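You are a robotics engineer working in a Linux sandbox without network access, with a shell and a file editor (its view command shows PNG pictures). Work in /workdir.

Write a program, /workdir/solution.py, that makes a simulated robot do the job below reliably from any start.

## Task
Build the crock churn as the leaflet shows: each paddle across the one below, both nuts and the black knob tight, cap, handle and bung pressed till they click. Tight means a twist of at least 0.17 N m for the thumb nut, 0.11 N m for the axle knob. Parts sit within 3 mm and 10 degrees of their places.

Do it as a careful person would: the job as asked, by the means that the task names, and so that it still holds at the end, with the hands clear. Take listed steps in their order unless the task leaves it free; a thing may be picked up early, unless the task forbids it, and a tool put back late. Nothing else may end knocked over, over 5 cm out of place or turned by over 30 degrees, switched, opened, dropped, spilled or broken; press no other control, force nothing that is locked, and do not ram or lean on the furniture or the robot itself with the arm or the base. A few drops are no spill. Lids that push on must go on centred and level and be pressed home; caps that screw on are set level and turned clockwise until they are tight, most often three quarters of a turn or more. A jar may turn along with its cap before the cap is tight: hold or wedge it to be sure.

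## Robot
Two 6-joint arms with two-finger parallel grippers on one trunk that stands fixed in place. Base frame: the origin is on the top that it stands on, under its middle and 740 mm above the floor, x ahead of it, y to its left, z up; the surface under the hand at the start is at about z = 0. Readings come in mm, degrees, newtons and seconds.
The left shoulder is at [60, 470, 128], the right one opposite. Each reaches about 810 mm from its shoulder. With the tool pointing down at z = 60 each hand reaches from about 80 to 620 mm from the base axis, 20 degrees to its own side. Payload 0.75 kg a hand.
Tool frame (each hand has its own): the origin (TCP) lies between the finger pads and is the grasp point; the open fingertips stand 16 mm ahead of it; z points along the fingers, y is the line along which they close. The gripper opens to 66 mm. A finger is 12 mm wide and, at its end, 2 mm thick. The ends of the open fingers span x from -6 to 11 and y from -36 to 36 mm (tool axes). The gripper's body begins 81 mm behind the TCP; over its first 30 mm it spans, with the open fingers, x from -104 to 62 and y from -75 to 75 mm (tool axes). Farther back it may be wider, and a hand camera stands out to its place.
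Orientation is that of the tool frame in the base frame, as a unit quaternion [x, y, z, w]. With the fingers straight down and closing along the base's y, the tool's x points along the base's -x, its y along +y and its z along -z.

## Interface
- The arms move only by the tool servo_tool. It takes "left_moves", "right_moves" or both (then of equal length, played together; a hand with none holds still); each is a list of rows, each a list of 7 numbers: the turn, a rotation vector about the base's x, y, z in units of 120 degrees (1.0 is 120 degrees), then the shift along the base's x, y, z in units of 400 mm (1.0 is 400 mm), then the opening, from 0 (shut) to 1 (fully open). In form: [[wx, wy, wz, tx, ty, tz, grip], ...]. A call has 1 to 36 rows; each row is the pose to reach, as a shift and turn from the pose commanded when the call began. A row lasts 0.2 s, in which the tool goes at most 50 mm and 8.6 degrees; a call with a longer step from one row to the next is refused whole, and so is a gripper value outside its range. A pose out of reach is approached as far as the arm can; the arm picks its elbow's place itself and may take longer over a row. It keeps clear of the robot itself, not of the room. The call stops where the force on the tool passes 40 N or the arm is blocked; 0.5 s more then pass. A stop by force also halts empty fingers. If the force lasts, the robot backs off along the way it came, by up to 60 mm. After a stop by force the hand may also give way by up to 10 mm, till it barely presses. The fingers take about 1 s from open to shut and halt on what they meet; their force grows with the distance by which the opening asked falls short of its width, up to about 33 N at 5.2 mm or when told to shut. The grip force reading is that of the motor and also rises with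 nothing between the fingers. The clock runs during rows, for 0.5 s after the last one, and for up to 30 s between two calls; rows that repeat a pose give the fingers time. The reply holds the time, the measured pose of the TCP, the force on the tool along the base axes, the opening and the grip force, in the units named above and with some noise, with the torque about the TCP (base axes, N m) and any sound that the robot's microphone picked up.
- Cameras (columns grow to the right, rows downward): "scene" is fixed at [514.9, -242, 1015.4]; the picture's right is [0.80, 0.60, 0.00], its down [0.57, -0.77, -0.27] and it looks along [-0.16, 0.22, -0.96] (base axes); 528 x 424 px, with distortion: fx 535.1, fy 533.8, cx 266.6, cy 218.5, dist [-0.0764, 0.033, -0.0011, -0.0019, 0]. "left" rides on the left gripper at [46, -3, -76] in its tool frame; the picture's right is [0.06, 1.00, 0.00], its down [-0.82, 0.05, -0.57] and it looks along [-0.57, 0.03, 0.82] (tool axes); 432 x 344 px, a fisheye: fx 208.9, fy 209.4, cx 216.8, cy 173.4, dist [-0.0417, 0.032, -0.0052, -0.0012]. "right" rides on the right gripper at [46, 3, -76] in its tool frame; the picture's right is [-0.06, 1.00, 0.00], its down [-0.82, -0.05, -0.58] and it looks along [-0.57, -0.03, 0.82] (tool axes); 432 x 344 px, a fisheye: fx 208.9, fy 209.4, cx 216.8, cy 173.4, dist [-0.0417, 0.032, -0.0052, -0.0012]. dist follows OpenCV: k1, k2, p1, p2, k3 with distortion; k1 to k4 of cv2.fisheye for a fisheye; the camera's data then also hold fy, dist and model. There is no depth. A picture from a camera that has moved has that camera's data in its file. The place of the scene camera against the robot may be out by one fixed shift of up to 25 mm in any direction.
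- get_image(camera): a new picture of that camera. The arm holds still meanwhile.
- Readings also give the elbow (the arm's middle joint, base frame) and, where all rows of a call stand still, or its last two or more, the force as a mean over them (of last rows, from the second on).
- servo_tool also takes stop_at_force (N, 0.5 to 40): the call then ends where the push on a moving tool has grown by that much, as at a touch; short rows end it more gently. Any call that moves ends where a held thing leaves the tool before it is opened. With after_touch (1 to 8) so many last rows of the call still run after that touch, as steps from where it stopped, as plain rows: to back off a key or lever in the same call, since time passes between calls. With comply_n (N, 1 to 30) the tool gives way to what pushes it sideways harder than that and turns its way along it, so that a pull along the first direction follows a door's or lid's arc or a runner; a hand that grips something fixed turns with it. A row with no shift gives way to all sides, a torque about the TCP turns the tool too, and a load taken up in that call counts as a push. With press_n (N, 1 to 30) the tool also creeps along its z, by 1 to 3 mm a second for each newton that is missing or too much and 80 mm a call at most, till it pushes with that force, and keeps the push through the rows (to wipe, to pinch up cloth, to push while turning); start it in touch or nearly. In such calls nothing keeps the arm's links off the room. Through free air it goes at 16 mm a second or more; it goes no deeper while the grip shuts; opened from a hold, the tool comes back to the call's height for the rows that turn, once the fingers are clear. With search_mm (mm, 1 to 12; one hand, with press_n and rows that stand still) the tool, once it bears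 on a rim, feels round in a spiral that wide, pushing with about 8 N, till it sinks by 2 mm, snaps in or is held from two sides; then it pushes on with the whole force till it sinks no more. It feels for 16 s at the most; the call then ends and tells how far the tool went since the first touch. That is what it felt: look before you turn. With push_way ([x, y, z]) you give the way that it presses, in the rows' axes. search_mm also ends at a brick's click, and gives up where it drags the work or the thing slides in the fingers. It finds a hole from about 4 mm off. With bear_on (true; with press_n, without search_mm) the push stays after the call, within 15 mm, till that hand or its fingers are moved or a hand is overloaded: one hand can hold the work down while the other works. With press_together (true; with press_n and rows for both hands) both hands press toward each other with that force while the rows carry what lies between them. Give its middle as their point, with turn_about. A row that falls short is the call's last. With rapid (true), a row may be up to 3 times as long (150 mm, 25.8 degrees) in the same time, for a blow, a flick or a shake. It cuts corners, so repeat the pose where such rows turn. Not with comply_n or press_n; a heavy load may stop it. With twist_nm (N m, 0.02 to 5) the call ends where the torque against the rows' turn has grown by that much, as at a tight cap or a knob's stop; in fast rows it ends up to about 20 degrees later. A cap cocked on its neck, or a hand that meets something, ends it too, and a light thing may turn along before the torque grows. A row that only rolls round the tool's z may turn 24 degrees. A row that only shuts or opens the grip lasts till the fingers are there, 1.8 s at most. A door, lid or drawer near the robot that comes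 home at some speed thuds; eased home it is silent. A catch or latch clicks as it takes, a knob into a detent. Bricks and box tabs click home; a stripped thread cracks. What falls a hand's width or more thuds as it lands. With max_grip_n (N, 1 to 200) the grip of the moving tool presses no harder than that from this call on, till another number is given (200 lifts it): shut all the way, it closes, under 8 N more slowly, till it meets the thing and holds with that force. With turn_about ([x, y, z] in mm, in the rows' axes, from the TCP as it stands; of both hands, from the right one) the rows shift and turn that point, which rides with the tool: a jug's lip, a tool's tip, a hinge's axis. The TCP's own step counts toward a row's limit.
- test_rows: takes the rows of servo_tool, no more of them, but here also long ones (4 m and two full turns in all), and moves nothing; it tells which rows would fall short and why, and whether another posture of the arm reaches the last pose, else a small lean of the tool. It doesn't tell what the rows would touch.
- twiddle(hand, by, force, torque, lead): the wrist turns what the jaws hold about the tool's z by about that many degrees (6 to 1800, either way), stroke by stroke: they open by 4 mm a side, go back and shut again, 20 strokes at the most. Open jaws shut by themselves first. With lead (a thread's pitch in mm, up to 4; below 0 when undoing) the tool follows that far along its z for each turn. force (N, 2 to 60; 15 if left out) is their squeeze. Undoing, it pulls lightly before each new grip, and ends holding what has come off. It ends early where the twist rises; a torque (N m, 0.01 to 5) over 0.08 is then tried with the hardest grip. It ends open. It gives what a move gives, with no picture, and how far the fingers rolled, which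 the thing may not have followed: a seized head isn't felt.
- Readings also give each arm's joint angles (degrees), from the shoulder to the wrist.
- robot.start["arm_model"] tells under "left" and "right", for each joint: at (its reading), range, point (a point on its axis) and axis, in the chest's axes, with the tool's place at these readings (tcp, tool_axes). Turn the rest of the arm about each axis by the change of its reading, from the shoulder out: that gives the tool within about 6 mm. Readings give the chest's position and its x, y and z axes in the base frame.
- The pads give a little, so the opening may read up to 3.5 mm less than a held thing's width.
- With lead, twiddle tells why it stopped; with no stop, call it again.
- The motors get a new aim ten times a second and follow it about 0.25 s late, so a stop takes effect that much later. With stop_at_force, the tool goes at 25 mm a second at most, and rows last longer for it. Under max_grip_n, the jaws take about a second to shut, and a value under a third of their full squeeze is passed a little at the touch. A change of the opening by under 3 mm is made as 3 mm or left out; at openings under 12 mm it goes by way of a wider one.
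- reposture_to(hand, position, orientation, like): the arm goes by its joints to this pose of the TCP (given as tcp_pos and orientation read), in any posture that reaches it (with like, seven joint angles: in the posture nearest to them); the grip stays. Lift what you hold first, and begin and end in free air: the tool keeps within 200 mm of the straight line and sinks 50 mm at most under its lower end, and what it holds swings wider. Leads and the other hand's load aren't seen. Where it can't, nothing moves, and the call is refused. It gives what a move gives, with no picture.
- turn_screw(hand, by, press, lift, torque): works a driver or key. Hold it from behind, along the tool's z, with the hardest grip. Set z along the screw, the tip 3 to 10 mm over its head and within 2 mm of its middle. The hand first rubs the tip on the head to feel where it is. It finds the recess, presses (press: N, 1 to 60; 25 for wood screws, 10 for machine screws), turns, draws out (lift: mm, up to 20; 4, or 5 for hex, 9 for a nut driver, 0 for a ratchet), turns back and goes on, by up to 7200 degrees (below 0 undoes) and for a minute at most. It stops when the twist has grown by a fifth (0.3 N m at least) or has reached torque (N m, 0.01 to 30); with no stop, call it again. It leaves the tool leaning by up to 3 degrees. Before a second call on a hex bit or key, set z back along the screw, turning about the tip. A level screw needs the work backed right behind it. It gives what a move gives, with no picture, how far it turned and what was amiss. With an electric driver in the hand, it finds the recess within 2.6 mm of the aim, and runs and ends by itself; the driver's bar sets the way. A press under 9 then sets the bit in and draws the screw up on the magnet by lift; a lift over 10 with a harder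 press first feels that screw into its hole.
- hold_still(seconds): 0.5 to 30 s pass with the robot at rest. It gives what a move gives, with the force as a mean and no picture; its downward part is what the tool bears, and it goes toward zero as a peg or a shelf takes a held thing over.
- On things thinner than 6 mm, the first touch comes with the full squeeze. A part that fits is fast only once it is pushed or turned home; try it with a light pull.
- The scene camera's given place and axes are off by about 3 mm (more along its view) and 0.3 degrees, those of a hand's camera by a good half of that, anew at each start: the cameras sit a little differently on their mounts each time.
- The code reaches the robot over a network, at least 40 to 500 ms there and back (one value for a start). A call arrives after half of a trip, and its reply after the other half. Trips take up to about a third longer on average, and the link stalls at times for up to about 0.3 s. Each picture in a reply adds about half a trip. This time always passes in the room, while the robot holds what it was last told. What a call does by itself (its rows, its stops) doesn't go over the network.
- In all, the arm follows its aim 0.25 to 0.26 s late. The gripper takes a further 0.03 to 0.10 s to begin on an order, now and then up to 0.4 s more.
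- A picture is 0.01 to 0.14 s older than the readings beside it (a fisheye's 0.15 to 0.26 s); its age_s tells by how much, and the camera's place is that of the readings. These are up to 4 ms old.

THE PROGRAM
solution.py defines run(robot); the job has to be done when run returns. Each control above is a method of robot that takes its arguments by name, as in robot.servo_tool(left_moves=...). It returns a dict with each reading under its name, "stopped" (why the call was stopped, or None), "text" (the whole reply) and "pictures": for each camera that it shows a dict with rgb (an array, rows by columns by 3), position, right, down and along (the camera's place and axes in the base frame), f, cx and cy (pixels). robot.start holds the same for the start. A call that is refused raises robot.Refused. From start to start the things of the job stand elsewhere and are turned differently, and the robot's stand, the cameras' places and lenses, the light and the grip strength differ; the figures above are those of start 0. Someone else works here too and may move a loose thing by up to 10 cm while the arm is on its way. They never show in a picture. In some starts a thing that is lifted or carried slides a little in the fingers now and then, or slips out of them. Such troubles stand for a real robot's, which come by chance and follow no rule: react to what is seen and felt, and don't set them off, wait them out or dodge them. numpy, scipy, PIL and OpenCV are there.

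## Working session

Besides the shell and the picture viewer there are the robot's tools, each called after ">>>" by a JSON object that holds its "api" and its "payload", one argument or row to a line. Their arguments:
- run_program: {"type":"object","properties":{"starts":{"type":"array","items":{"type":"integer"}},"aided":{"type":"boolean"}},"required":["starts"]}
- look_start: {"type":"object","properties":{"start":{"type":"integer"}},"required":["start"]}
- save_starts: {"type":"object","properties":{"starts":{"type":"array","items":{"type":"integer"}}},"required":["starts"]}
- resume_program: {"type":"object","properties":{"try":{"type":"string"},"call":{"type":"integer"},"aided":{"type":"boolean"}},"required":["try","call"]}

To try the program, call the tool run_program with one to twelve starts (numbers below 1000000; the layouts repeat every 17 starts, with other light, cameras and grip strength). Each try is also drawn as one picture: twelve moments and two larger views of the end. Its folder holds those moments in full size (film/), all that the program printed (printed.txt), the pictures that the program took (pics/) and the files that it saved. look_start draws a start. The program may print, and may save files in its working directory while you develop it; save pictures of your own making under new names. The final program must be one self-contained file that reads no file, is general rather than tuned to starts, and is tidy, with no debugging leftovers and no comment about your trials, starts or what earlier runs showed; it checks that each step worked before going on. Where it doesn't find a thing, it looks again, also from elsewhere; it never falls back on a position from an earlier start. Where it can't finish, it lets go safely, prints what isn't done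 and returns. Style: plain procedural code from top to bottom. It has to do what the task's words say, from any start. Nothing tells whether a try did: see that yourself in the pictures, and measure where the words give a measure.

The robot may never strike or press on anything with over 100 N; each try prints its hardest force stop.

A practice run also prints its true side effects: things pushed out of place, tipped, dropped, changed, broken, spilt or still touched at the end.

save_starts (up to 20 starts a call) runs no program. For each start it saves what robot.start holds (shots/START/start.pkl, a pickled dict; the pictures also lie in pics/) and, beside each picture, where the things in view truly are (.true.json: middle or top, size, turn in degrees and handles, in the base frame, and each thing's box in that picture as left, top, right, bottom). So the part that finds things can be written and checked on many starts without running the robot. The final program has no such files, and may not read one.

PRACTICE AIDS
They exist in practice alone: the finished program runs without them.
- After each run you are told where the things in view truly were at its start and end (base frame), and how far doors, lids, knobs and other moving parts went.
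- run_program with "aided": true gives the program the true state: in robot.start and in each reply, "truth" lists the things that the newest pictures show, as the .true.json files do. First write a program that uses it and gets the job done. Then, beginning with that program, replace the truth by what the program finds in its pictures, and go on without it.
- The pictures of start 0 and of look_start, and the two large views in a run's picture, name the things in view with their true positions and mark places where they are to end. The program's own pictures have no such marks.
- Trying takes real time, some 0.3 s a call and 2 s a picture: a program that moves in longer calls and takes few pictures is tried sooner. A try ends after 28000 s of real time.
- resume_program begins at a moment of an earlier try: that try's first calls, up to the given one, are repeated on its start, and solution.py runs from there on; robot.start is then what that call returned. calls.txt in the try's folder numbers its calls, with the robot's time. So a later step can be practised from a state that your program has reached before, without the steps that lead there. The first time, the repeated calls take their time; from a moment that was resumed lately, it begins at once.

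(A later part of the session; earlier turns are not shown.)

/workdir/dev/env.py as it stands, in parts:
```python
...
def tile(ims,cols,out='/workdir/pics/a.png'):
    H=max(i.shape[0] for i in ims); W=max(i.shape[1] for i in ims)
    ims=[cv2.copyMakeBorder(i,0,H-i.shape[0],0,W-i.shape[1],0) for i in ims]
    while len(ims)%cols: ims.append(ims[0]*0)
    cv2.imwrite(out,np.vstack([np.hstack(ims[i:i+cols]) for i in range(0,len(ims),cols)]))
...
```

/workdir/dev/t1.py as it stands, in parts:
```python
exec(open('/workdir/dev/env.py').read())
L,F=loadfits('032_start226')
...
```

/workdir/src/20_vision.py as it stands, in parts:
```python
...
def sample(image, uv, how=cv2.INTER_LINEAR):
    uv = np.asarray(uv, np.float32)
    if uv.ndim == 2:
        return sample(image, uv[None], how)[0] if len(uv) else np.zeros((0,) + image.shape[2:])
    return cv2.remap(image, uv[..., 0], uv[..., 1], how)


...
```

>>> {"api": "run_program", "payload": {
  "starts": [272,273,285,286,287,288,289,290,291,292,293,294],
  "aided": false
}}

```text
start 272: the program ran to its end; ended at 39 s after 19 calls; force stops 0; side effects: none; picture: runs/047_start272/film.png
truly, at the start (base frame, mm): churn crock middle [290.0, 31.0, 62.0], turned 46.0 degrees; dasher shaft middle [355.0, 170.0, 64.0], turned 46.0 degrees; churn paddle middle [139.0, -247.0, 17.0], turned 46.0 degrees; churn paddle middle [226.0, -158.0, 17.0], turned 46.0 degrees; churn paddle middle [183.0, -290.0, 17.0], turned 46.0 degrees; churn paddle middle [270.0, -201.0, 17.0], turned 46.0 degrees; gear plate middle [101.0, -121.0, 42.0], turned 46.0 degrees; brass pinion middle [441.0, 86.0, 16.0], turned 46.0 degrees; crank wheel middle [456.0, 246.0, 21.0], turned 46.0 degrees; thumb nut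 middle [491.0, 38.0, 16.0], turned 46.0 degrees; thumb nut middle [535.0, 82.0, 16.0], turned 46.0 degrees; shaft cap middle [484.0, 131.0, 17.0], turned 46.0 degrees; axle knob middle [578.0, 127.0, 16.0], turned 46.0 degrees; crank handle middle [620.0, 171.0, 35.0], turned 46.0 degrees; cork bung middle [549.0, 198.0, 21.0], turned 46.0 degrees; crock churn leaflet middle [169.0, 226.0, 133.0], turned 45.0 degrees
truly, at the end (base frame, mm): churn crock middle [290.0, 31.0, 62.0], turned 46.0 degrees; dasher shaft middle [355.0, 170.0, 64.0], turned 46.0 degrees; churn paddle middle [139.0, -247.0, 17.0], turned 46.0 degrees; churn paddle middle [226.0, -158.0, 17.0], turned 46.0 degrees; churn paddle middle [183.0, -290.0, 17.0], turned 46.0 degrees; churn paddle middle [270.0, -201.0, 17.0], turned 46.0 degrees; gear plate middle [101.0, -121.0, 42.0], turned 46.0 degrees; brass pinion middle [441.0, 86.0, 16.0], turned 46.0 degrees; crank wheel middle [456.0, 246.0, 21.0], turned 46.0 degrees; thumb nut middle [491.0, 38.0, 16.0], turned 46.0 degrees; thumb nut middle [535.0, 82.0, 16.0], turned 46.0 degrees; shaft cap middle [484.0, 131.0, 17.0], turned 46.0 degrees; axle knob middle [578.0, 127.0, 16.0], turned 46.0 degrees; crank handle middle [620.0, 171.0, 35.0], turned 46.0 degrees; cork bung middle [549.0, 198.0, 21.0], turned 46.0 degrees; crock churn board middle [319.0, 3.0, 13.0], turned 46.0 degrees
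Stopped: the churn cannot be made out from the left hand.
Not done: shaft, paddle, paddle, paddle, paddle, plate, nut, nut, pinion, cap, wheel, knob, handle, bung.

start 273: the program ran to its end; ended at 1815 s after 1109 calls; force stops 0; side effects: none; picture: runs/047_start273/film.png
truly, at the start (base frame, mm): churn crock middle [322.0, -60.0, 62.0], turned 135.0 degrees; dasher shaft middle [184.0, 7.0, 64.0], turned 135.0 degrees; churn paddle middle [598.0, -216.0, 17.0], turned 135.0 degrees; churn paddle middle [509.0, -127.0, 17.0], turned 135.0 degrees; churn paddle middle [641.0, -172.0, 17.0], turned 135.0 degrees; churn paddle middle [553.0, -83.0, 17.0], turned 135.0 degrees; gear plate middle [470.0, -251.0, 42.0], turned 135.0 degrees; brass pinion middle [269.0, 92.0, 16.0], turned 135.0 degrees; crank wheel middle [110.0, 110.0, 21.0], turned 135.0 degrees; thumb nut middle [318.0, 141.0, 16.0], turned 135.0 degrees; thumb nut middle [274.0, 185.0, 16.0], turned 135.0 degrees; shaft cap middle [225.0, 136.0, 17.0], turned 135.0 degrees; axle knob middle [230.0, 230.0, 16.0], turned 135.0 degrees; crank handle middle [187.0, 272.0, 35.0], turned 135.0 degrees; cork bung middle [159.0, 202.0, 21.0], turned 135.0 degrees; crock churn leaflet middle [162.0, -227.0, 133.0], turned 136.0 degrees
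truly, at the end (base frame, mm): churn crock middle [318.0, -65.0, 62.0], turned 131.0 degrees; gear plate middle [319.0, -65.0, 115.0], turned 131.0 degrees; brass pinion middle [318.0, -65.0, 111.0], turned 133.0 degrees; crank wheel middle [285.0, -95.0, 116.0], turned 131.0 degrees; thumb nut middle [364.0, -118.0, 111.0], turned 40.0 degrees; thumb nut middle [273.0, -12.0, 111.0], turned 132.0 degrees; shaft cap middle [319.0, -65.0, 125.0], turned 103.0 degrees; axle knob middle [285.0, -95.0, 134.0], turned 124.0 degrees; crank handle middle [268.0, -110.0, 138.0], turned 85.0 degrees; cork bung middle [347.0, -41.0, 118.0], turned 116.0 degrees; crock churn leaflet middle [162.0, -227.0, 133.0], turned 136.0 degrees
The churn is built.

start 285: the program ran to its end; ended at 1950 s after 1005 calls; force stops 0; side effects: none; picture: runs/047_start285/film.png
truly, at the start (base frame, mm): churn crock middle [323.0, -58.0, 62.0], turned 136.0 degrees; dasher shaft middle [184.0, 7.0, 64.0], turned 136.0 degrees; churn paddle middle [602.0, -208.0, 17.0], turned 136.0 degrees; churn paddle middle [512.0, -122.0, 17.0], turned 136.0 degrees; churn paddle middle [645.0, -164.0, 17.0], turned 136.0 degrees; churn paddle middle [555.0, -77.0, 17.0], turned 136.0 degrees; gear plate middle [475.0, -246.0, 42.0], turned 136.0 degrees; brass pinion middle [268.0, 93.0, 16.0], turned 136.0 degrees; crank wheel middle [108.0, 108.0, 21.0], turned 136.0 degrees; thumb nut middle [316.0, 144.0, 16.0], turned 136.0 degrees; thumb nut middle [272.0, 187.0, 16.0], turned 136.0 degrees; shaft cap middle [223.0, 136.0, 17.0], turned 136.0 degrees; axle knob middle [226.0, 230.0, 16.0], turned 136.0 degrees; crank handle middle [183.0, 272.0, 35.0], turned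 136.0 degrees; cork bung middle [156.0, 201.0, 21.0], turned 136.0 degrees; crock churn leaflet middle [170.0, -230.0, 133.0], turned 133.0 degrees
truly, at the end (base frame, mm): churn crock middle [324.0, -60.0, 62.0], turned 137.0 degrees; gear plate middle [324.0, -61.0, 115.0], turned 137.0 degrees; brass pinion middle [324.0, -61.0, 111.0], turned -37.0 degrees; crank wheel middle [294.0, -94.0, 116.0], turned 135.0 degrees; thumb nut middle [375.0, -108.0, 111.0], turned 62.0 degrees; thumb nut middle [273.0, -12.0, 111.0], turned 108.0 degrees; shaft cap middle [324.0, -60.0, 125.0], turned 97.0 degrees; axle knob middle [293.0, -94.0, 134.0], turned 136.0 degrees; crank handle middle [277.0, -110.0, 138.0], turned 74.0 degrees; cork bung middle [350.0, -34.0, 118.0], turned -13.0 degrees; crock churn leaflet middle [170.0, -230.0, 133.0], turned 133.0 degrees
The churn is built.

start 286: the program ran to its end; ended at 1918 s after 1119 calls; force stops 0; side effects: none; picture: runs/047_start286/film.png
truly, at the start (base frame, mm): churn crock middle [322.0, -60.0, 62.0], turned 135.0 degrees; dasher shaft middle [184.0, 7.0, 64.0], turned 135.0 degrees; churn paddle middle [598.0, -216.0, 17.0], turned 135.0 degrees; churn paddle middle [509.0, -127.0, 17.0], turned 135.0 degrees; churn paddle middle [641.0, -172.0, 17.0], turned 135.0 degrees; churn paddle middle [553.0, -83.0, 17.0], turned 135.0 degrees; gear plate middle [470.0, -251.0, 42.0], turned 135.0 degrees; brass pinion middle [269.0, 92.0, 16.0], turned 135.0 degrees; crank wheel middle [110.0, 110.0, 21.0], turned 135.0 degrees; thumb nut middle [318.0, 141.0, 16.0], turned 135.0 degrees; thumb nut middle [274.0, 185.0, 16.0], turned 135.0 degrees; shaft cap middle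 [225.0, 136.0, 17.0], turned 135.0 degrees; axle knob middle [230.0, 230.0, 16.0], turned 135.0 degrees; crank handle middle [187.0, 272.0, 35.0], turned 135.0 degrees; cork bung middle [159.0, 202.0, 21.0], turned 135.0 degrees; crock churn leaflet middle [163.0, -219.0, 133.0], turned 135.0 degrees
truly, at the end (base frame, mm): churn crock middle [320.0, -62.0, 62.0], turned 130.0 degrees; gear plate middle [320.0, -61.0, 115.0], turned 130.0 degrees; brass pinion middle [321.0, -61.0, 111.0], turned 132.0 degrees; crank wheel middle [285.0, -90.0, 116.0], turned 130.0 degrees; thumb nut middle [365.0, -116.0, 111.0], turned 47.0 degrees; thumb nut middle [276.0, -8.0, 111.0], turned 111.0 degrees; shaft cap middle [321.0, -61.0, 125.0], turned 112.0 degrees; axle knob middle [285.0, -91.0, 134.0], turned 102.0 degrees; crank handle middle [267.0, -105.0, 138.0], turned 89.0 degrees; cork bung middle [348.0, -37.0, 119.0], turned 115.0 degrees; crock churn leaflet middle [163.0, -219.0, 133.0], turned 135.0 degrees
Trouble with the nut: the nut slipped out of the fingers.
Trouble with the cap: the cap cannot be made out in the fingers.
Trouble with the wheel: the wheel is not where it was.
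The churn is built.

start 287: the program ran to its end; ended at 1844 s after 985 calls; force stops 0; side effects: none; picture: runs/047_start287/film.png
truly, at the start (base frame, mm): churn crock middle [322.0, -60.0, 62.0], turned 135.0 degrees; dasher shaft middle [184.0, 7.0, 64.0], turned 135.0 degrees; churn paddle middle [598.0, -216.0, 17.0], turned 135.0 degrees; churn paddle middle [509.0, -127.0, 17.0], turned 135.0 degrees; churn paddle middle [641.0, -172.0, 17.0], turned 135.0 degrees; churn paddle middle [553.0, -83.0, 17.0], turned 135.0 degrees; gear plate middle [470.0, -251.0, 42.0], turned 135.0 degrees; brass pinion middle [269.0, 92.0, 16.0], turned 135.0 degrees; crank wheel middle [110.0, 110.0, 21.0], turned 135.0 degrees; thumb nut middle [318.0, 141.0, 16.0], turned 135.0 degrees; thumb nut middle [274.0, 185.0, 16.0], turned 135.0 degrees; shaft cap middle [225.0, 136.0, 17.0], turned 135.0 degrees; axle knob middle [230.0, 230.0, 16.0], turned 135.0 degrees; crank handle middle [187.0, 272.0, 35.0], turned 135.0 degrees; cork bung middle [159.0, 202.0, 21.0], turned 135.0 degrees; crock churn leaflet middle [163.0, -219.0, 133.0], turned 135.0 degrees
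truly, at the end (base frame, mm): churn crock middle [324.0, -65.0, 62.0], turned 129.0 degrees; gear plate middle [324.0, -64.0, 115.0], turned 129.0 degrees; brass pinion middle [324.0, -64.0, 111.0], turned 127.0 degrees; crank wheel middle [289.0, -92.0, 116.0], turned 128.0 degrees; thumb nut middle [368.0, -119.0, 111.0], turned 29.0 degrees; thumb nut middle [280.0, -10.0, 111.0], turned 108.0 degrees; shaft cap middle [324.0, -65.0, 125.0], turned 99.0 degrees; axle knob middle [289.0, -93.0, 134.0], turned 172.0 degrees; crank handle middle [271.0, -107.0, 138.0], turned 69.0 degrees; cork bung middle [353.0, -41.0, 119.0], turned 96.0 degrees; crock churn leaflet middle [163.0, -219.0, 133.0], turned 135.0 degrees
The churn is built.

start 288: the program ran to its end; ended at 1758 s after 1032 calls; force stops 0; side effects: none; picture: runs/047_start288/film.png
truly, at the start (base frame, mm): churn crock middle [322.0, -60.0, 62.0], turned 135.0 degrees; dasher shaft middle [184.0, 7.0, 64.0], turned 135.0 degrees; churn paddle middle [598.0, -216.0, 17.0], turned 135.0 degrees; churn paddle middle [509.0, -127.0, 17.0], turned 135.0 degrees; churn paddle middle [641.0, -172.0, 17.0], turned 135.0 degrees; churn paddle middle [553.0, -83.0, 17.0], turned 135.0 degrees; gear plate middle [470.0, -251.0, 42.0], turned 135.0 degrees; brass pinion middle [269.0, 92.0, 16.0], turned 135.0 degrees; crank wheel middle [110.0, 110.0, 21.0], turned 135.0 degrees; thumb nut middle [318.0, 141.0, 16.0], turned 135.0 degrees; thumb nut middle [274.0, 185.0, 16.0], turned 135.0 degrees; shaft cap middle [225.0, 136.0, 17.0], turned 135.0 degrees; axle knob middle [230.0, 230.0, 16.0], turned 135.0 degrees; crank handle middle [187.0, 272.0, 35.0], turned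 135.0 degrees; cork bung middle [159.0, 202.0, 21.0], turned 135.0 degrees; crock churn leaflet middle [169.0, -236.0, 133.0], turned 135.0 degrees
truly, at the end (base frame, mm): churn crock middle [323.0, -64.0, 62.0], turned 134.0 degrees; gear plate middle [323.0, -64.0, 115.0], turned 134.0 degrees; brass pinion middle [323.0, -64.0, 111.0], turned 137.0 degrees; crank wheel middle [290.0, -96.0, 116.0], turned 133.0 degrees; thumb nut middle [372.0, -114.0, 111.0], turned 61.0 degrees; thumb nut middle [274.0, -13.0, 111.0], turned 110.0 degrees; shaft cap middle [323.0, -64.0, 125.0], turned 107.0 degrees; axle knob middle [291.0, -96.0, 134.0], turned 120.0 degrees; crank handle middle [273.0, -112.0, 138.0], turned 89.0 degrees; cork bung middle [350.0, -38.0, 118.0], turned 104.0 degrees; crock churn leaflet middle [169.0, -236.0, 133.0], turned 135.0 degrees
Trouble with the paddle: the paddle is not where it was.
The churn is built.

start 289: the program ran to its end; ended at 1567 s after 947 calls; force stops 0; side effects: none; picture: runs/047_start289/film.png
truly, at the start (base frame, mm): churn crock middle [290.0, 31.0, 62.0], turned 46.0 degrees; dasher shaft middle [355.0, 170.0, 64.0], turned 46.0 degrees; churn paddle middle [139.0, -247.0, 17.0], turned 46.0 degrees; churn paddle middle [226.0, -158.0, 17.0], turned 46.0 degrees; churn paddle middle [183.0, -290.0, 17.0], turned 46.0 degrees; churn paddle middle [270.0, -201.0, 17.0], turned 46.0 degrees; gear plate middle [101.0, -121.0, 42.0], turned 46.0 degrees; brass pinion middle [441.0, 86.0, 16.0], turned 46.0 degrees; crank wheel middle [456.0, 246.0, 21.0], turned 46.0 degrees; thumb nut middle [491.0, 38.0, 16.0], turned 46.0 degrees; thumb nut middle [535.0, 82.0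, 16.0], turned 46.0 degrees; shaft cap middle [484.0, 131.0, 17.0], turned 46.0 degrees; axle knob middle [578.0, 127.0, 16.0], turned 46.0 degrees; crank handle middle [620.0, 171.0, 35.0], turned 46.0 degrees; cork bung middle [549.0, 198.0, 21.0], turned 46.0 degrees; crock churn leaflet middle [169.0, 226.0, 133.0], turned 45.0 degrees
truly, at the end (base frame, mm): churn crock middle [287.0, 31.0, 62.0], turned 41.0 degrees; gear plate middle [287.0, 31.0, 115.0], turned 41.0 degrees; brass pinion middle [289.0, 31.0, 111.0], turned -137.0 degrees; crank wheel middle [257.0, 65.0, 116.0], turned 41.0 degrees; thumb nut middle [235.0, -15.0, 111.0], turned 11.0 degrees; thumb nut middle [340.0, 77.0, 111.0], turned 23.0 degrees; shaft cap middle [289.0, 31.0, 125.0], turned 44.0 degrees; axle knob middle [256.0, 65.0, 134.0], turned -1.0 degrees; crank handle middle [241.0, 82.0, 138.0], turned 25.0 degrees; cork bung middle [311.0, 3.0, 119.0], turned 11.0 degrees; crock churn leaflet middle [169.0, 226.0, 133.0], turned 45.0 degrees
Trouble with the pinion: the pinion is not where it was.
The churn is built.

start 290: the program ran to its end; ended at 1556 s after 983 calls; force stops 0; side effects: none; picture: runs/047_start290/film.png
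truly, at the start (base frame, mm): churn crock middle [322.0, -60.0, 62.0], turned 135.0 degrees; dasher shaft middle [184.0, 7.0, 64.0], turned 135.0 degrees; churn paddle middle [598.0, -216.0, 17.0], turned 135.0 degrees; churn paddle middle [509.0, -127.0, 17.0], turned 135.0 degrees; churn paddle middle [641.0, -172.0, 17.0], turned 135.0 degrees; churn paddle middle [553.0, -83.0, 17.0], turned 135.0 degrees; gear plate middle [470.0, -251.0, 42.0], turned 135.0 degrees; brass pinion middle [269.0, 92.0, 16.0], turned 135.0 degrees; crank wheel middle [110.0, 110.0, 21.0], turned 135.0 degrees; thumb nut middle [318.0, 141.0, 16.0], turned 135.0 degrees; thumb nut middle [274.0, 185.0, 16.0], turned 135.0 degrees; shaft cap middle [225.0, 136.0, 17.0], turned 135.0 degrees; axle knob middle [230.0, 230.0, 16.0], turned 135.0 degrees; crank handle middle [187.0, 272.0, 35.0], turned 135.0 degrees; cork bung middle [159.0, 202.0, 21.0], turned 135.0 degrees; crock churn leaflet middle [162.0, -227.0, 133.0], turned 136.0 degrees
truly, at the end (base frame, mm): churn crock middle [323.0, -62.0, 62.0], turned 131.0 degrees; gear plate middle [323.0, -61.0, 115.0], turned 130.0 degrees; brass pinion middle [323.0, -62.0, 111.0], turned 129.0 degrees; crank wheel middle [288.0, -90.0, 116.0], turned 130.0 degrees; thumb nut middle [368.0, -115.0, 111.0], turned 42.0 degrees; thumb nut middle [277.0, -9.0, 111.0], turned 133.0 degrees; shaft cap middle [323.0, -62.0, 125.0], turned 85.0 degrees; axle knob middle [288.0, -90.0, 134.0], turned 78.0 degrees; crank handle middle [270.0, -106.0, 138.0], turned 76.0 degrees; cork bung middle [351.0, -37.0, 119.0], turned 116.0 degrees; crock churn leaflet middle [162.0, -227.0, 133.0], turned 136.0 degrees
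The churn is built.

start 291: the program ran to its end; ended at 1616 s after 1042 calls; force stops 0; side effects: none; picture: runs/047_start291/film.png
truly, at the start (base frame, mm): churn crock middle [319.0, -62.0, 62.0], turned 134.0 degrees; dasher shaft middle [182.0, 7.0, 64.0], turned 134.0 degrees; churn paddle middle [593.0, -221.0, 17.0], turned 134.0 degrees; churn paddle middle [506.0, -132.0, 17.0], turned 134.0 degrees; churn paddle middle [637.0, -178.0, 17.0], turned 134.0 degrees; churn paddle middle [550.0, -89.0, 17.0], turned 134.0 degrees; gear plate middle [465.0, -255.0, 42.0], turned 134.0 degrees; brass pinion middle [268.0, 91.0, 16.0], turned 134.0 degrees; crank wheel middle [110.0, 111.0, 21.0], turned 134.0 degrees; thumb nut middle [319.0, 140.0, 16.0], turned 134.0 degrees; thumb nut middle [275.0, 184.0, 16.0], turned 134.0 degrees; shaft cap middle [225.0, 135.0, 17.0], turned 134.0 degrees; axle knob middle [232.0, 229.0, 16.0], turned 134.0 degrees; crank handle middle [190.0, 272.0, 35.0], turned 134.0 degrees; cork bung middle [160.0, 202.0, 21.0], turned 134.0 degrees; crock churn leaflet middle [172.0, -234.0, 133.0], turned 135.0 degrees
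truly, at the end (base frame, mm): churn crock middle [318.0, -64.0, 62.0], turned 131.0 degrees; gear plate middle [317.0, -65.0, 115.0], turned 131.0 degrees; brass pinion middle [317.0, -65.0, 111.0], turned 132.0 degrees; crank wheel middle [283.0, -94.0, 116.0], turned 131.0 degrees; thumb nut middle [363.0, -117.0, 111.0], turned 54.0 degrees; thumb nut middle [272.0, -11.0, 111.0], turned 105.0 degrees; shaft cap middle [317.0, -65.0, 125.0], turned 101.0 degrees; axle knob middle [283.0, -95.0, 134.0], turned 89.0 degrees; crank handle middle [266.0, -110.0, 138.0], turned 66.0 degrees; cork bung middle [345.0, -40.0, 118.0], turned 120.0 degrees; crock churn leaflet middle [172.0, -234.0, 133.0], turned 135.0 degrees
Trouble with the cap: the cap cannot be made out in the fingers.
The churn is built.

start 292: the program ran to its end; ended at 1674 s after 1011 calls; force stops 1, the hardest at 40 N; side effects: none; picture: runs/047_start292/film.png
truly, at the start (base frame, mm): churn crock middle [314.0, -57.0, 62.0], turned 134.0 degrees; dasher shaft middle [177.0, 12.0, 64.0], turned 134.0 degrees; churn paddle middle [589.0, -215.0, 17.0], turned 134.0 degrees; churn paddle middle [501.0, -126.0, 17.0], turned 134.0 degrees; churn paddle middle [633.0, -172.0, 17.0], turned 134.0 degrees; churn paddle middle [545.0, -82.0, 17.0], turned 134.0 degrees; gear plate middle [461.0, -249.0, 42.0], turned 134.0 degrees; brass pinion middle [263.0, 96.0, 16.0], turned 134.0 degrees; crank wheel middle [104.0, 115.0, 21.0], turned 134.0 degrees; thumb nut middle [313.0, 145.0, 16.0], turned 134.0 degrees; thumb nut middle [269.0, 189.0, 16.0], turned 134.0 degrees; shaft cap middle [219.0, 140.0, 17.0], turned 134.0 degrees; axle knob middle [225.0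, 234.0, 16.0], turned 134.0 degrees; crank handle middle [183.0, 277.0, 35.0], turned 134.0 degrees; cork bung middle [154.0, 206.0, 21.0], turned 134.0 degrees; crock churn leaflet middle [163.0, -219.0, 133.0], turned 135.0 degrees
truly, at the end (base frame, mm): churn crock middle [314.0, -58.0, 62.0], turned 130.0 degrees; gear plate middle [313.0, -58.0, 115.0], turned 130.0 degrees; brass pinion middle [313.0, -58.0, 111.0], turned 131.0 degrees; crank wheel middle [279.0, -86.0, 116.0], turned 130.0 degrees; thumb nut middle [358.0, -112.0, 111.0], turned 117.0 degrees; thumb nut middle [269.0, -5.0, 111.0], turned 133.0 degrees; shaft cap middle [313.0, -58.0, 125.0], turned 163.0 degrees; axle knob middle [278.0, -87.0, 134.0], turned 92.0 degrees; crank handle middle [261.0, -102.0, 138.0], turned 130.0 degrees; cork bung middle [342.0, -35.0, 119.0], turned 144.0 degrees; crock churn leaflet middle [163.0, -219.0, 133.0], turned 135.0 degrees
The churn is built.

start 293: the program ran to its end; ended at 2045 s after 1045 calls; force stops 0; side effects: none; picture: runs/047_start293/film.png
truly, at the start (base frame, mm): churn crock middle [322.0, -60.0, 62.0], turned 135.0 degrees; dasher shaft middle [184.0, 7.0, 64.0], turned 135.0 degrees; churn paddle middle [598.0, -216.0, 17.0], turned 135.0 degrees; churn paddle middle [509.0, -127.0, 17.0], turned 135.0 degrees; churn paddle middle [641.0, -172.0, 17.0], turned 135.0 degrees; churn paddle middle [553.0, -83.0, 17.0], turned 135.0 degrees; gear plate middle [470.0, -251.0, 42.0], turned 135.0 degrees; brass pinion middle [269.0, 92.0, 16.0], turned 135.0 degrees; crank wheel middle [110.0, 110.0, 21.0], turned 135.0 degrees; thumb nut middle [318.0, 141.0, 16.0], turned 135.0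 degrees; thumb nut middle [274.0, 185.0, 16.0], turned 135.0 degrees; shaft cap middle [225.0, 136.0, 17.0], turned 135.0 degrees; axle knob middle [230.0, 230.0, 16.0], turned 135.0 degrees; crank handle middle [187.0, 272.0, 35.0], turned 135.0 degrees; cork bung middle [159.0, 202.0, 21.0], turned 135.0 degrees; crock churn leaflet middle [169.0, -238.0, 133.0], turned 131.0 degrees
truly, at the end (base frame, mm): churn crock middle [321.0, -62.0, 62.0], turned 127.0 degrees; gear plate middle [321.0, -64.0, 115.0], turned 127.0 degrees; brass pinion middle [321.0, -62.0, 111.0], turned 129.0 degrees; crank wheel middle [285.0, -91.0, 116.0], turned 126.0 degrees; thumb nut middle [363.0, -118.0, 111.0], turned 111.0 degrees; thumb nut middle [279.0, -6.0, 111.0], turned 116.0 degrees; shaft cap middle [321.0, -62.0, 125.0], turned 99.0 degrees; axle knob middle [284.0, -91.0, 134.0], turned 176.0 degrees; crank handle middle [266.0, -104.0, 138.0], turned 113.0 degrees; cork bung middle [350.0, -42.0, 119.0], turned 83.0 degrees; crock churn leaflet middle [169.0, -238.0, 133.0], turned 131.0 degrees
Trouble with the paddle: the paddle is not where it was.
Trouble with the paddle: the paddle sits askew in the fingers.
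The churn is built.

start 294: the program ran to its end; ended at 1973 s after 1003 calls; force stops 0; side effects: none; picture: runs/047_start294/film.png
truly, at the start (base frame, mm): churn crock middle [322.0, -60.0, 62.0], turned 135.0 degrees; dasher shaft middle [184.0, 7.0, 64.0], turned 135.0 degrees; churn paddle middle [598.0, -216.0, 17.0], turned 135.0 degrees; churn paddle middle [509.0, -127.0, 17.0], turned 135.0 degrees; churn paddle middle [641.0, -172.0, 17.0], turned 135.0 degrees; churn paddle middle [553.0, -83.0, 17.0], turned 135.0 degrees; gear plate middle [470.0, -251.0, 42.0], turned 135.0 degrees; brass pinion middle [269.0, 92.0, 16.0], turned 135.0 degrees; crank wheel middle [110.0, 110.0, 21.0], turned 135.0 degrees; thumb nut middle [318.0, 141.0, 16.0], turned 135.0 degrees; thumb nut middle [274.0, 185.0, 16.0], turned 135.0 degrees; shaft cap middle [225.0, 136.0, 17.0], turned 135.0 degrees; axle knob middle [230.0, 230.0, 16.0], turned 135.0 degrees; crank handle middle [187.0, 272.0, 35.0], turned 135.0 degrees; cork bung middle [159.0, 202.0, 21.0], turned 135.0 degrees; crock churn leaflet middle [163.0, -219.0, 133.0], turned 135.0 degrees
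truly, at the end (base frame, mm): churn crock middle [320.0, -64.0, 62.0], turned 129.0 degrees; gear plate middle [321.0, -63.0, 115.0], turned 129.0 degrees; brass pinion middle [320.0, -63.0, 111.0], turned 129.0 degrees; crank wheel middle [285.0, -91.0, 116.0], turned 128.0 degrees; thumb nut middle [364.0, -118.0, 111.0], turned 71.0 degrees; thumb nut middle [276.0, -9.0, 111.0], turned 128.0 degrees; shaft cap middle [320.0, -64.0, 125.0], turned 87.0 degrees; axle knob middle [285.0, -91.0, 134.0], turned 96.0 degrees; crank handle middle [267.0, -105.0, 138.0], turned 83.0 degrees; cork bung middle [349.0, -39.0, 118.0], turned 69.0 degrees; crock churn leaflet middle [163.0, -219.0, 133.0], turned 135.0 degrees
The churn is built.
```

```bash
cd /workdir && cmp solution.py dev/tidy_d.py && cmp solution.py runs/047_start294/solution.py && echo same && cp -r src dev/src_tidy_d 2>/dev/null; ls runs/047_start294/film runs/047_start272/pics; ls runs/047_start294/pics | tail -4; grep -n -i "stop\|force" runs/047_start292/calls.txt | head
```

```text
same
runs/047_start272/pics:
000_left.json
000_left.png
000_right.json
000_right.png
000_scene.json
000_scene.png
009_scene.json
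009_scene.png
013_right.json
013_right.png
020_left.json
020_left.png
022_left.json
022_left.png
025_left.json
025_left.png

runs/047_start294/film:
00_0s.png
01_48s.png
02_132s.png
03_192s.png
04_297s.png
05_459s.png
06_700s.png
07_911s.png
08_1121s.png
09_1310s.png
10_1611s.png
11_1973s.png
985_right.json
985_right.png
994_right.json
994_right.png
```

View /workdir/runs/047_start292/film.png

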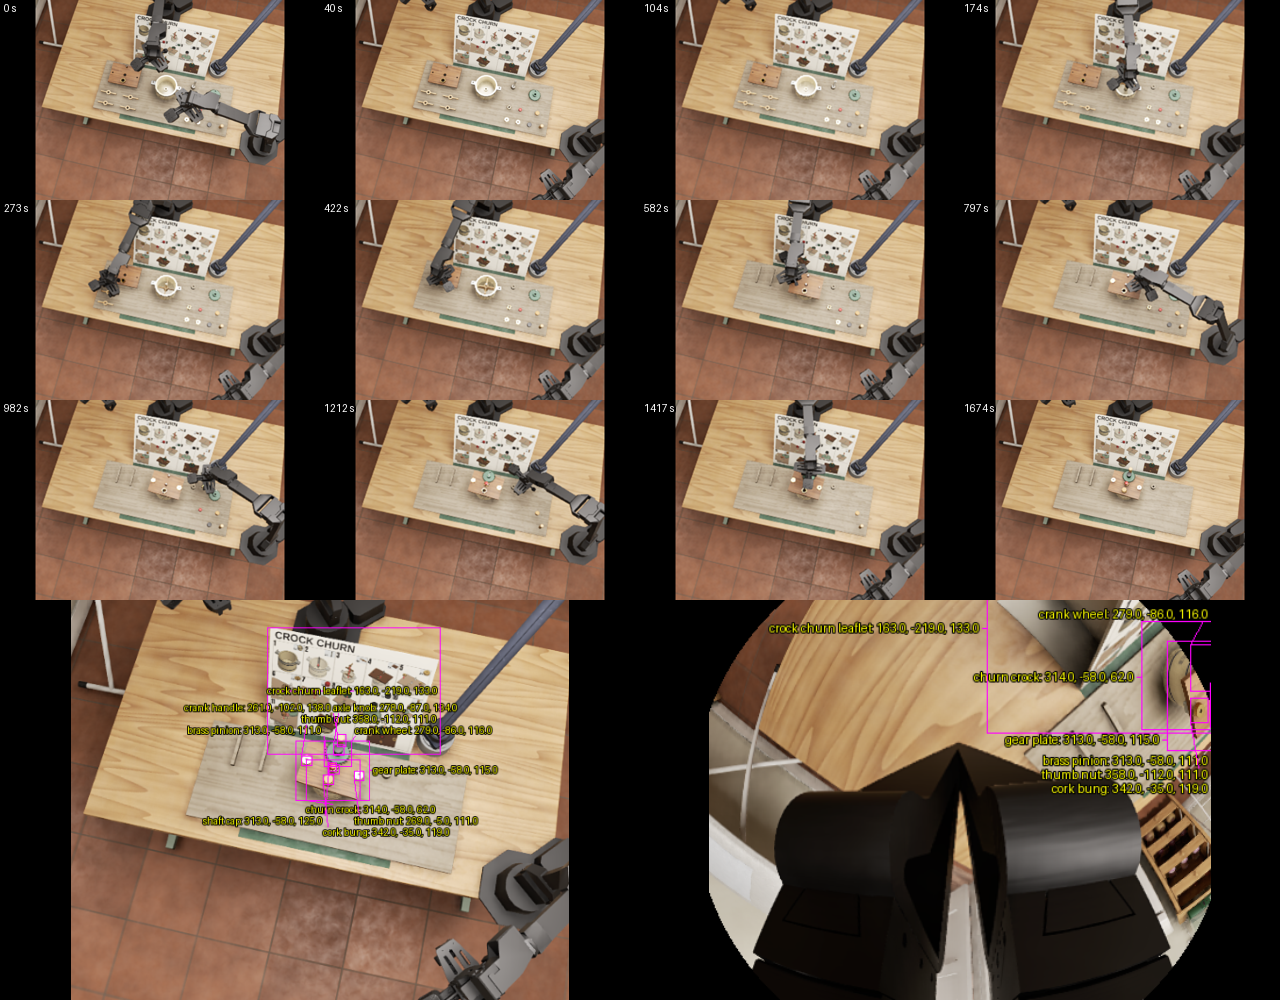

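```bash
cd /workdir && timeout 120 python - <<'E'
exec(open('dev/env.py').read())
import os
ims=[]
for s in [273]+list(range(285,295)):
    d='runs/047_start%d/pics/'%s
    fs=sorted(glob.glob(d+'*.png'),key=lambda f:int(os.path.basename(f).split('_')[0]))
    im=cv2.imread(fs[-1])[0:260,70:370]
    im=cv2.resize(im,None,fx=1.25,fy=1.25,interpolation=cv2.INTER_CUBIC)
    cv2.putText(im,'%d %s'%(s,os.path.basename(fs[-1])),(3,14),0,.5,(0,255,255),1); ims.append(im)
tile(ims,4,'/workdir/pics/ends.png')
E
head -5 runs/047_start292/calls.txt; tail -3 runs/047_start292/calls.txt; awk '{$1="";$2="";print}' runs/047_start292/calls.txt | sed 's/[0-9.-]\+//g' | sort | uniq -c | sort -rn | head; grep -n "#" solution.py | head -50; grep -n "open(\|pickle\|truth\|import " solution.py
```

```text
1 0.9 s reposture_to
2 4.0 s servo_tool
3 5.5 s servo_tool
4 6.4 s reposture_to
5 9.7 s servo_tool
1009 1668.4 s get_image
1010 1671.6 s servo_tool
1011 1674.2 s servo_tool
    843   s servo_tool
    165   s get_image
      3   s reposture_to
11:STICTION = np.radians([.33, .7, .45, .25, .2, .35])      # first guess of each joint's dead band
12:STIFFNESS = 160                                         # of shoulder and elbow, in N m a radian
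13:S = {}                                                  # all that is known about this job
206:# ---------------------------------------------------------------- pictures and edge fits
448:# ---------------------------------------------------------------- the things, in mm, each standing on z = 0
449:# solids and marks give edges, unseen only hides them, bulk is what the hand must keep off; period is the turn after
450:# which the thing looks the same; width, floor and jaws tell how it is gripped: how wide it is there, how low the
451:# fingertips may go, and along which of its directions (degrees) the jaws may close. tint bounds the top's log
452:# brightness, redness and yellowness against the board's, and the log brightness of its middle against the rest.
499:STANDS = dict(shaft='socket', plate='rack')             # what these parts stand on at first
503:# A tipped part has the edges of its upright shape (of) in another resting pose (rest). Once gripped, a tumbled part
504:# counts as the less tipped shape then, whose axes are given by righted; its tint is judged at its spots.
542:# ---------------------------------------------------------------- where arms, cameras and things truly are
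543:# One Kalman filter holds, for each arm, 6 joint offsets and 3 sags; then 6 errors of the scene camera; then the
544:# churn's x, y and yaw, and the height of the board.
547:LOOSE = np.array([4, 4, .3, .003, .003, .12])          # how far a lying thing may be from where it was last seen
550:GOOD = .42                                             # share of its edges that a thing must show
743:# ---------------------------------------------------------------- planning and moving
745:PINCH = np.array([2.5, 0, 10])                         # where the pads meet a thing, in the tool's axes
746:TIP = np.array([3.7, 0, 16])                           # the middle of the shut fingertips
982:# ---------------------------------------------------------------- choosing a grasp, taking up and setting down
984:SLIP = np.array([2, .4, 2, .03, .08, .08])             # how far a thing may sit from where the fingers were set on it
1236:# ---------------------------------------------------------------- finding everything
1238:SURE = .5                                              # the score from which a thing counts as found
1437:# ---------------------------------------------------------------- putting the parts together
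1439:# How far these may shift within the churn.
1796:# ---------------------------------------------------------------- the whole job, and what to do when a step fails
1:from itertools import product
3:import numpy as np
4:from numpy.linalg import inv
5:import cv2
6:from scipy.spatial.transform import Rotation
```

View /workdir/pics/ends.png

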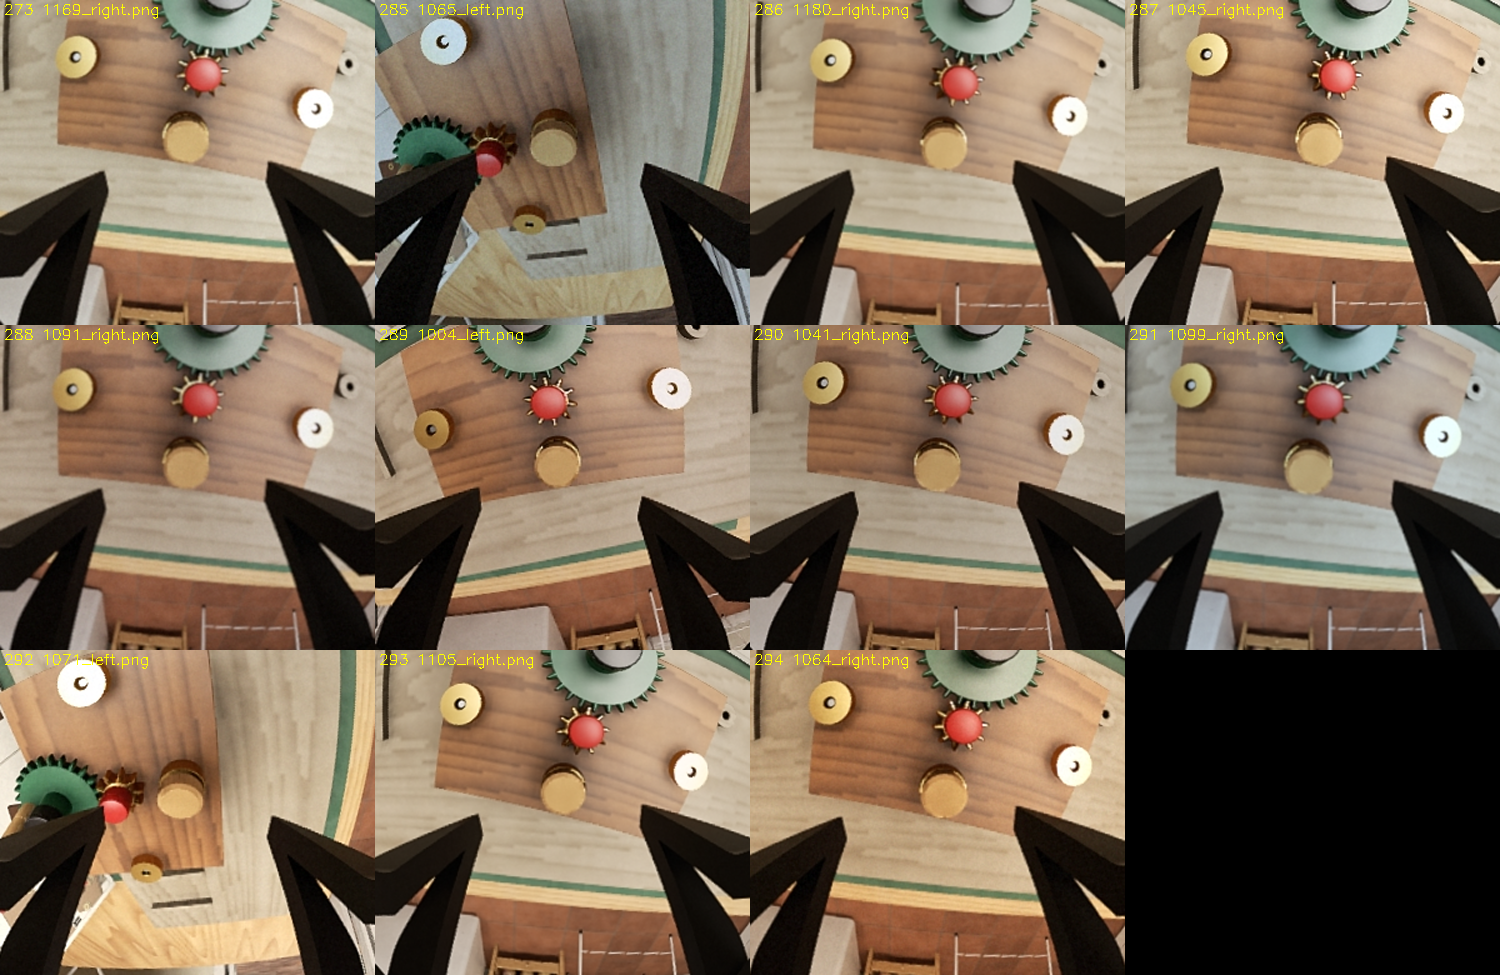

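```bash
cd /workdir && timeout 200 python - <<'E'
exec(open('dev/env.py').read())
import os
ims=[]
for s in range(285,295):
    d='runs/047_start%d/pics/'%s
    fs=[f for f in sorted(glob.glob(d+'*.png'),key=lambda f:int(os.path.basename(f).split('_')[0])) if 'scene' not in f]
    k=None
    for i,f in enumerate(fs):
        if int(os.path.basename(f).split('_')[0])<180: continue
        p=cv2.imread(f)[60:200,150:290].astype(float)+1
        brown=((p[...,2]/p[...,1]>1.2)&(p[...,2]>50)).mean()
        if brown>.5: k=i; break
    for f in fs[k-3:k-1]:
        im=cv2.imread(f)[0:230,100:340]
        im=cv2.resize(im,None,fx=1.25,fy=1.25,interpolation=cv2.INTER_CUBIC)
        cv2.putText(im,'%d %s'%(s,os.path.basename(f)),(3,14),0,.5,(0,255,255),1); ims.append(im)
tile(ims,5,'/workdir/pics/paddles.png')
E
```

```text
(no output)
```

View /workdir/pics/paddles.png

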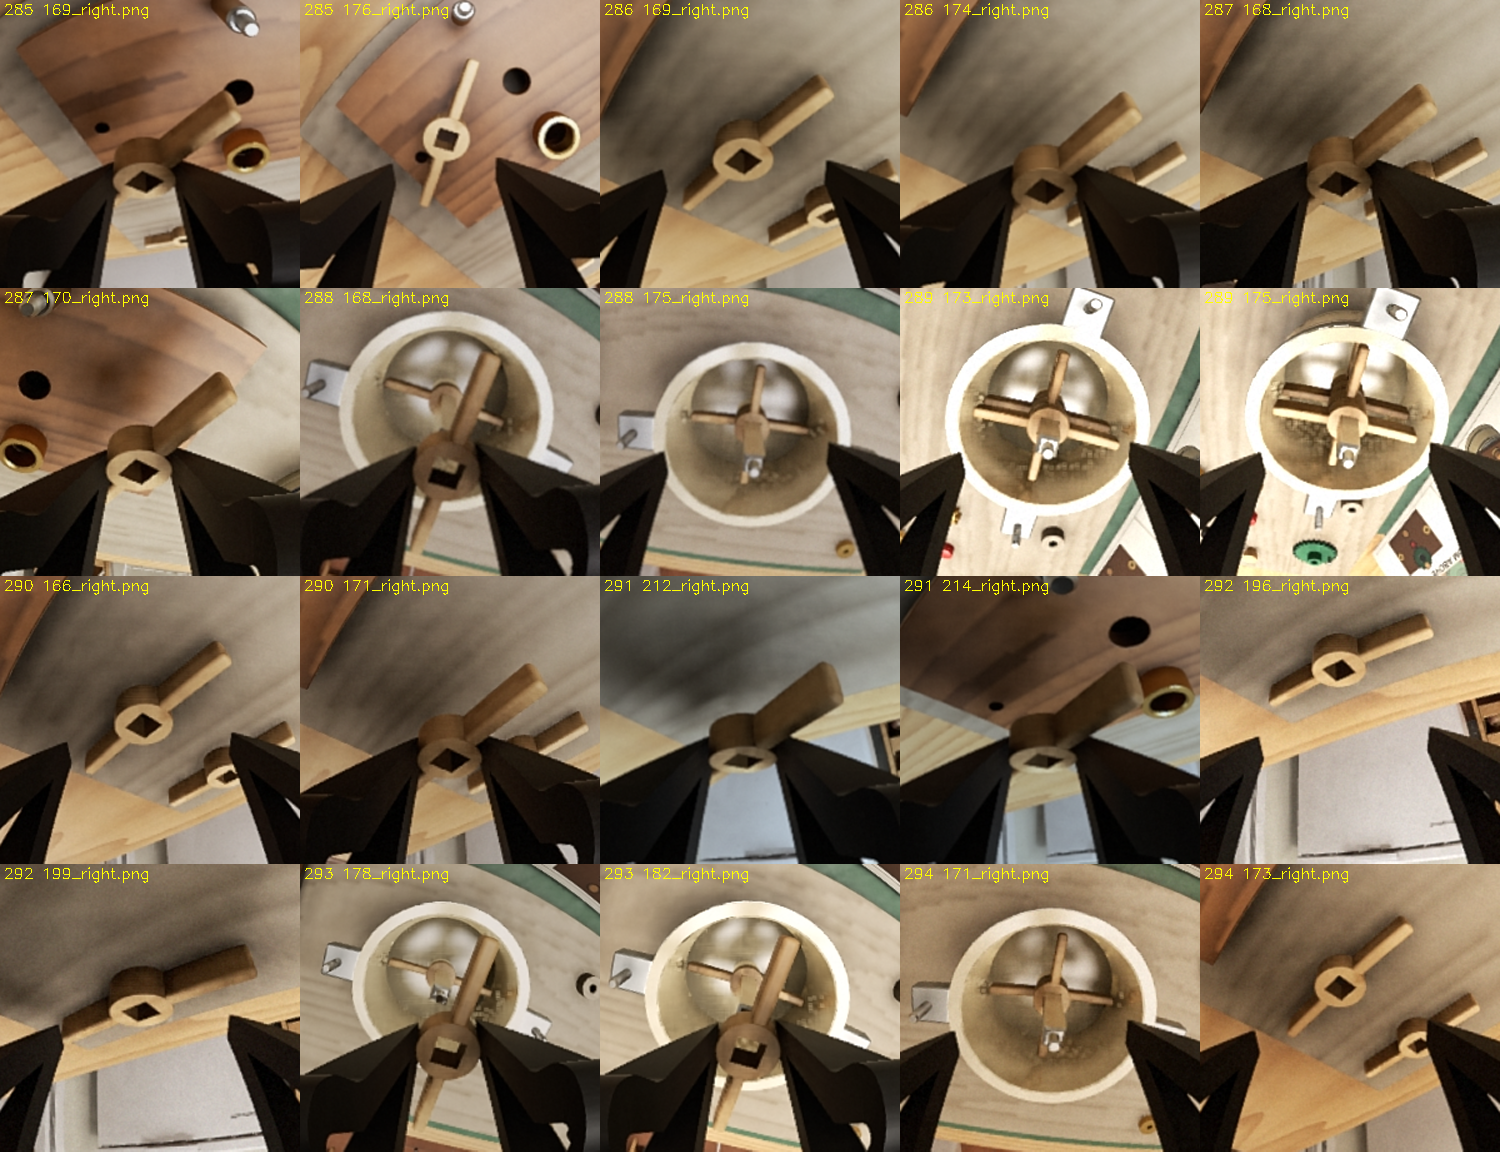

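```bash
cd /workdir && timeout 280 python - <<'E'
exec(open('dev/env.py').read())
import os
ims=[]
a=np.linspace(0,2*np.pi,48,endpoint=False)
def rim(f):
    im=cv2.imread(f); g=cv2.GaussianBlur(im.min(2),(5,5),0)
    cs=cv2.HoughCircles(g,cv2.HOUGH_GRADIENT,1.5,10,param1=60,param2=40,minRadius=60,maxRadius=110)
    best=(0,None)
    for x,y,r in ([] if cs is None else cs[0][:25]):
        for rr in (r*.92,r,r*1.08):
            P=lambda k: sample(g.astype(np.float32),np.column_stack([x+k*rr*np.cos(a),y+k*rr*np.sin(a)]))
            sc=((P(1)>P(.8)+12)&(P(1)>P(1.2)+12)).mean()
            if sc>best[0] and abs(x-216)<70 and y<170: best=(sc,(x,y))
    return best
for s in range(285,295):
    d='runs/047_start%d/pics/'%s
    fs=[f for f in sorted(glob.glob(d+'*.png'),key=lambda f:int(os.path.basename(f).split('_')[0])) if 'scene' not in f and 180<int(os.path.basename(f).split('_')[0])<480]
    for f in fs[::-1]:
        sc,c=rim(f)
        if sc>.5: break
    im=cv2.imread(f)[0:230,100:340]
    im=cv2.resize(im,None,fx=1.4,fy=1.4,interpolation=cv2.INTER_CUBIC)
    cv2.putText(im,'%d %s'%(s,os.path.basename(f)),(3,14),0,.5,(0,255,255),1); ims.append(im)
tile(ims,5,'/workdir/pics/paddles.png')
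E
```

```text
(no output)
```

View /workdir/pics/paddles.png

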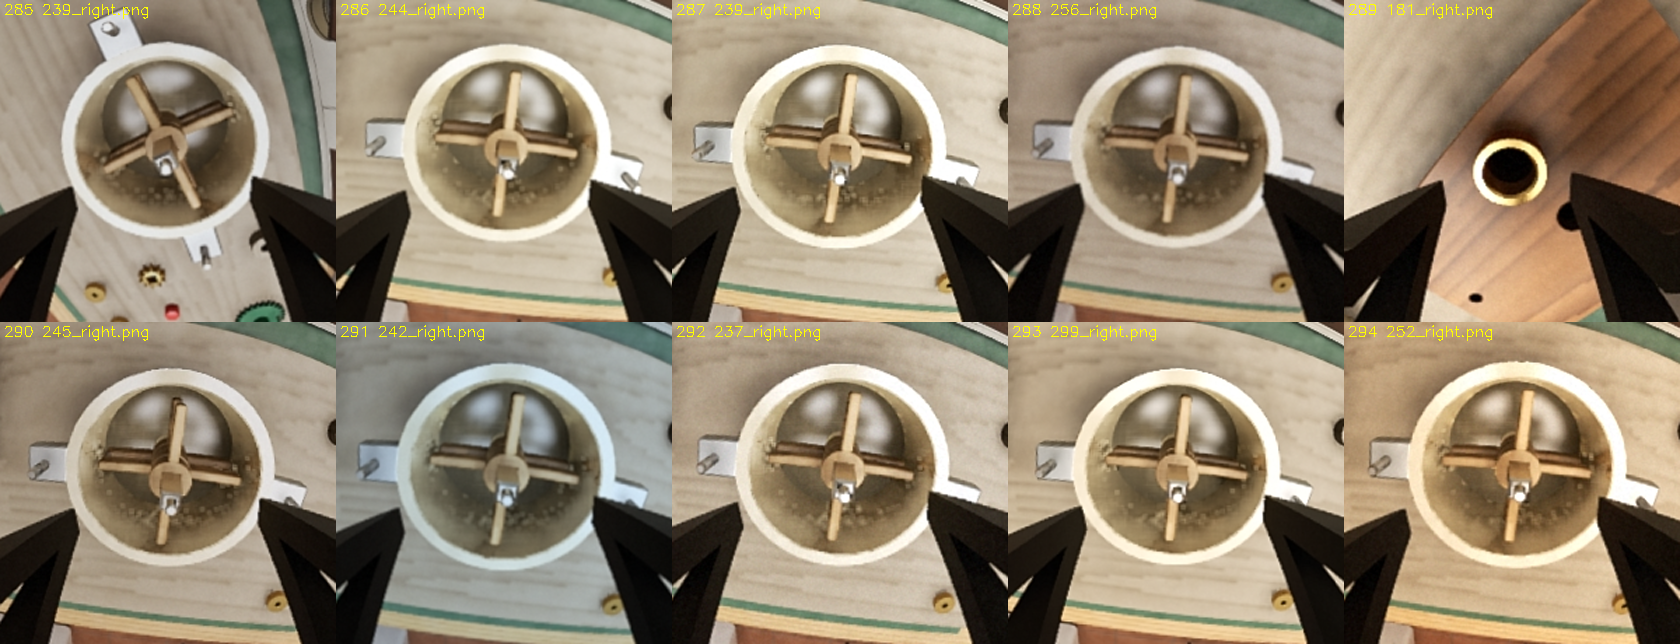

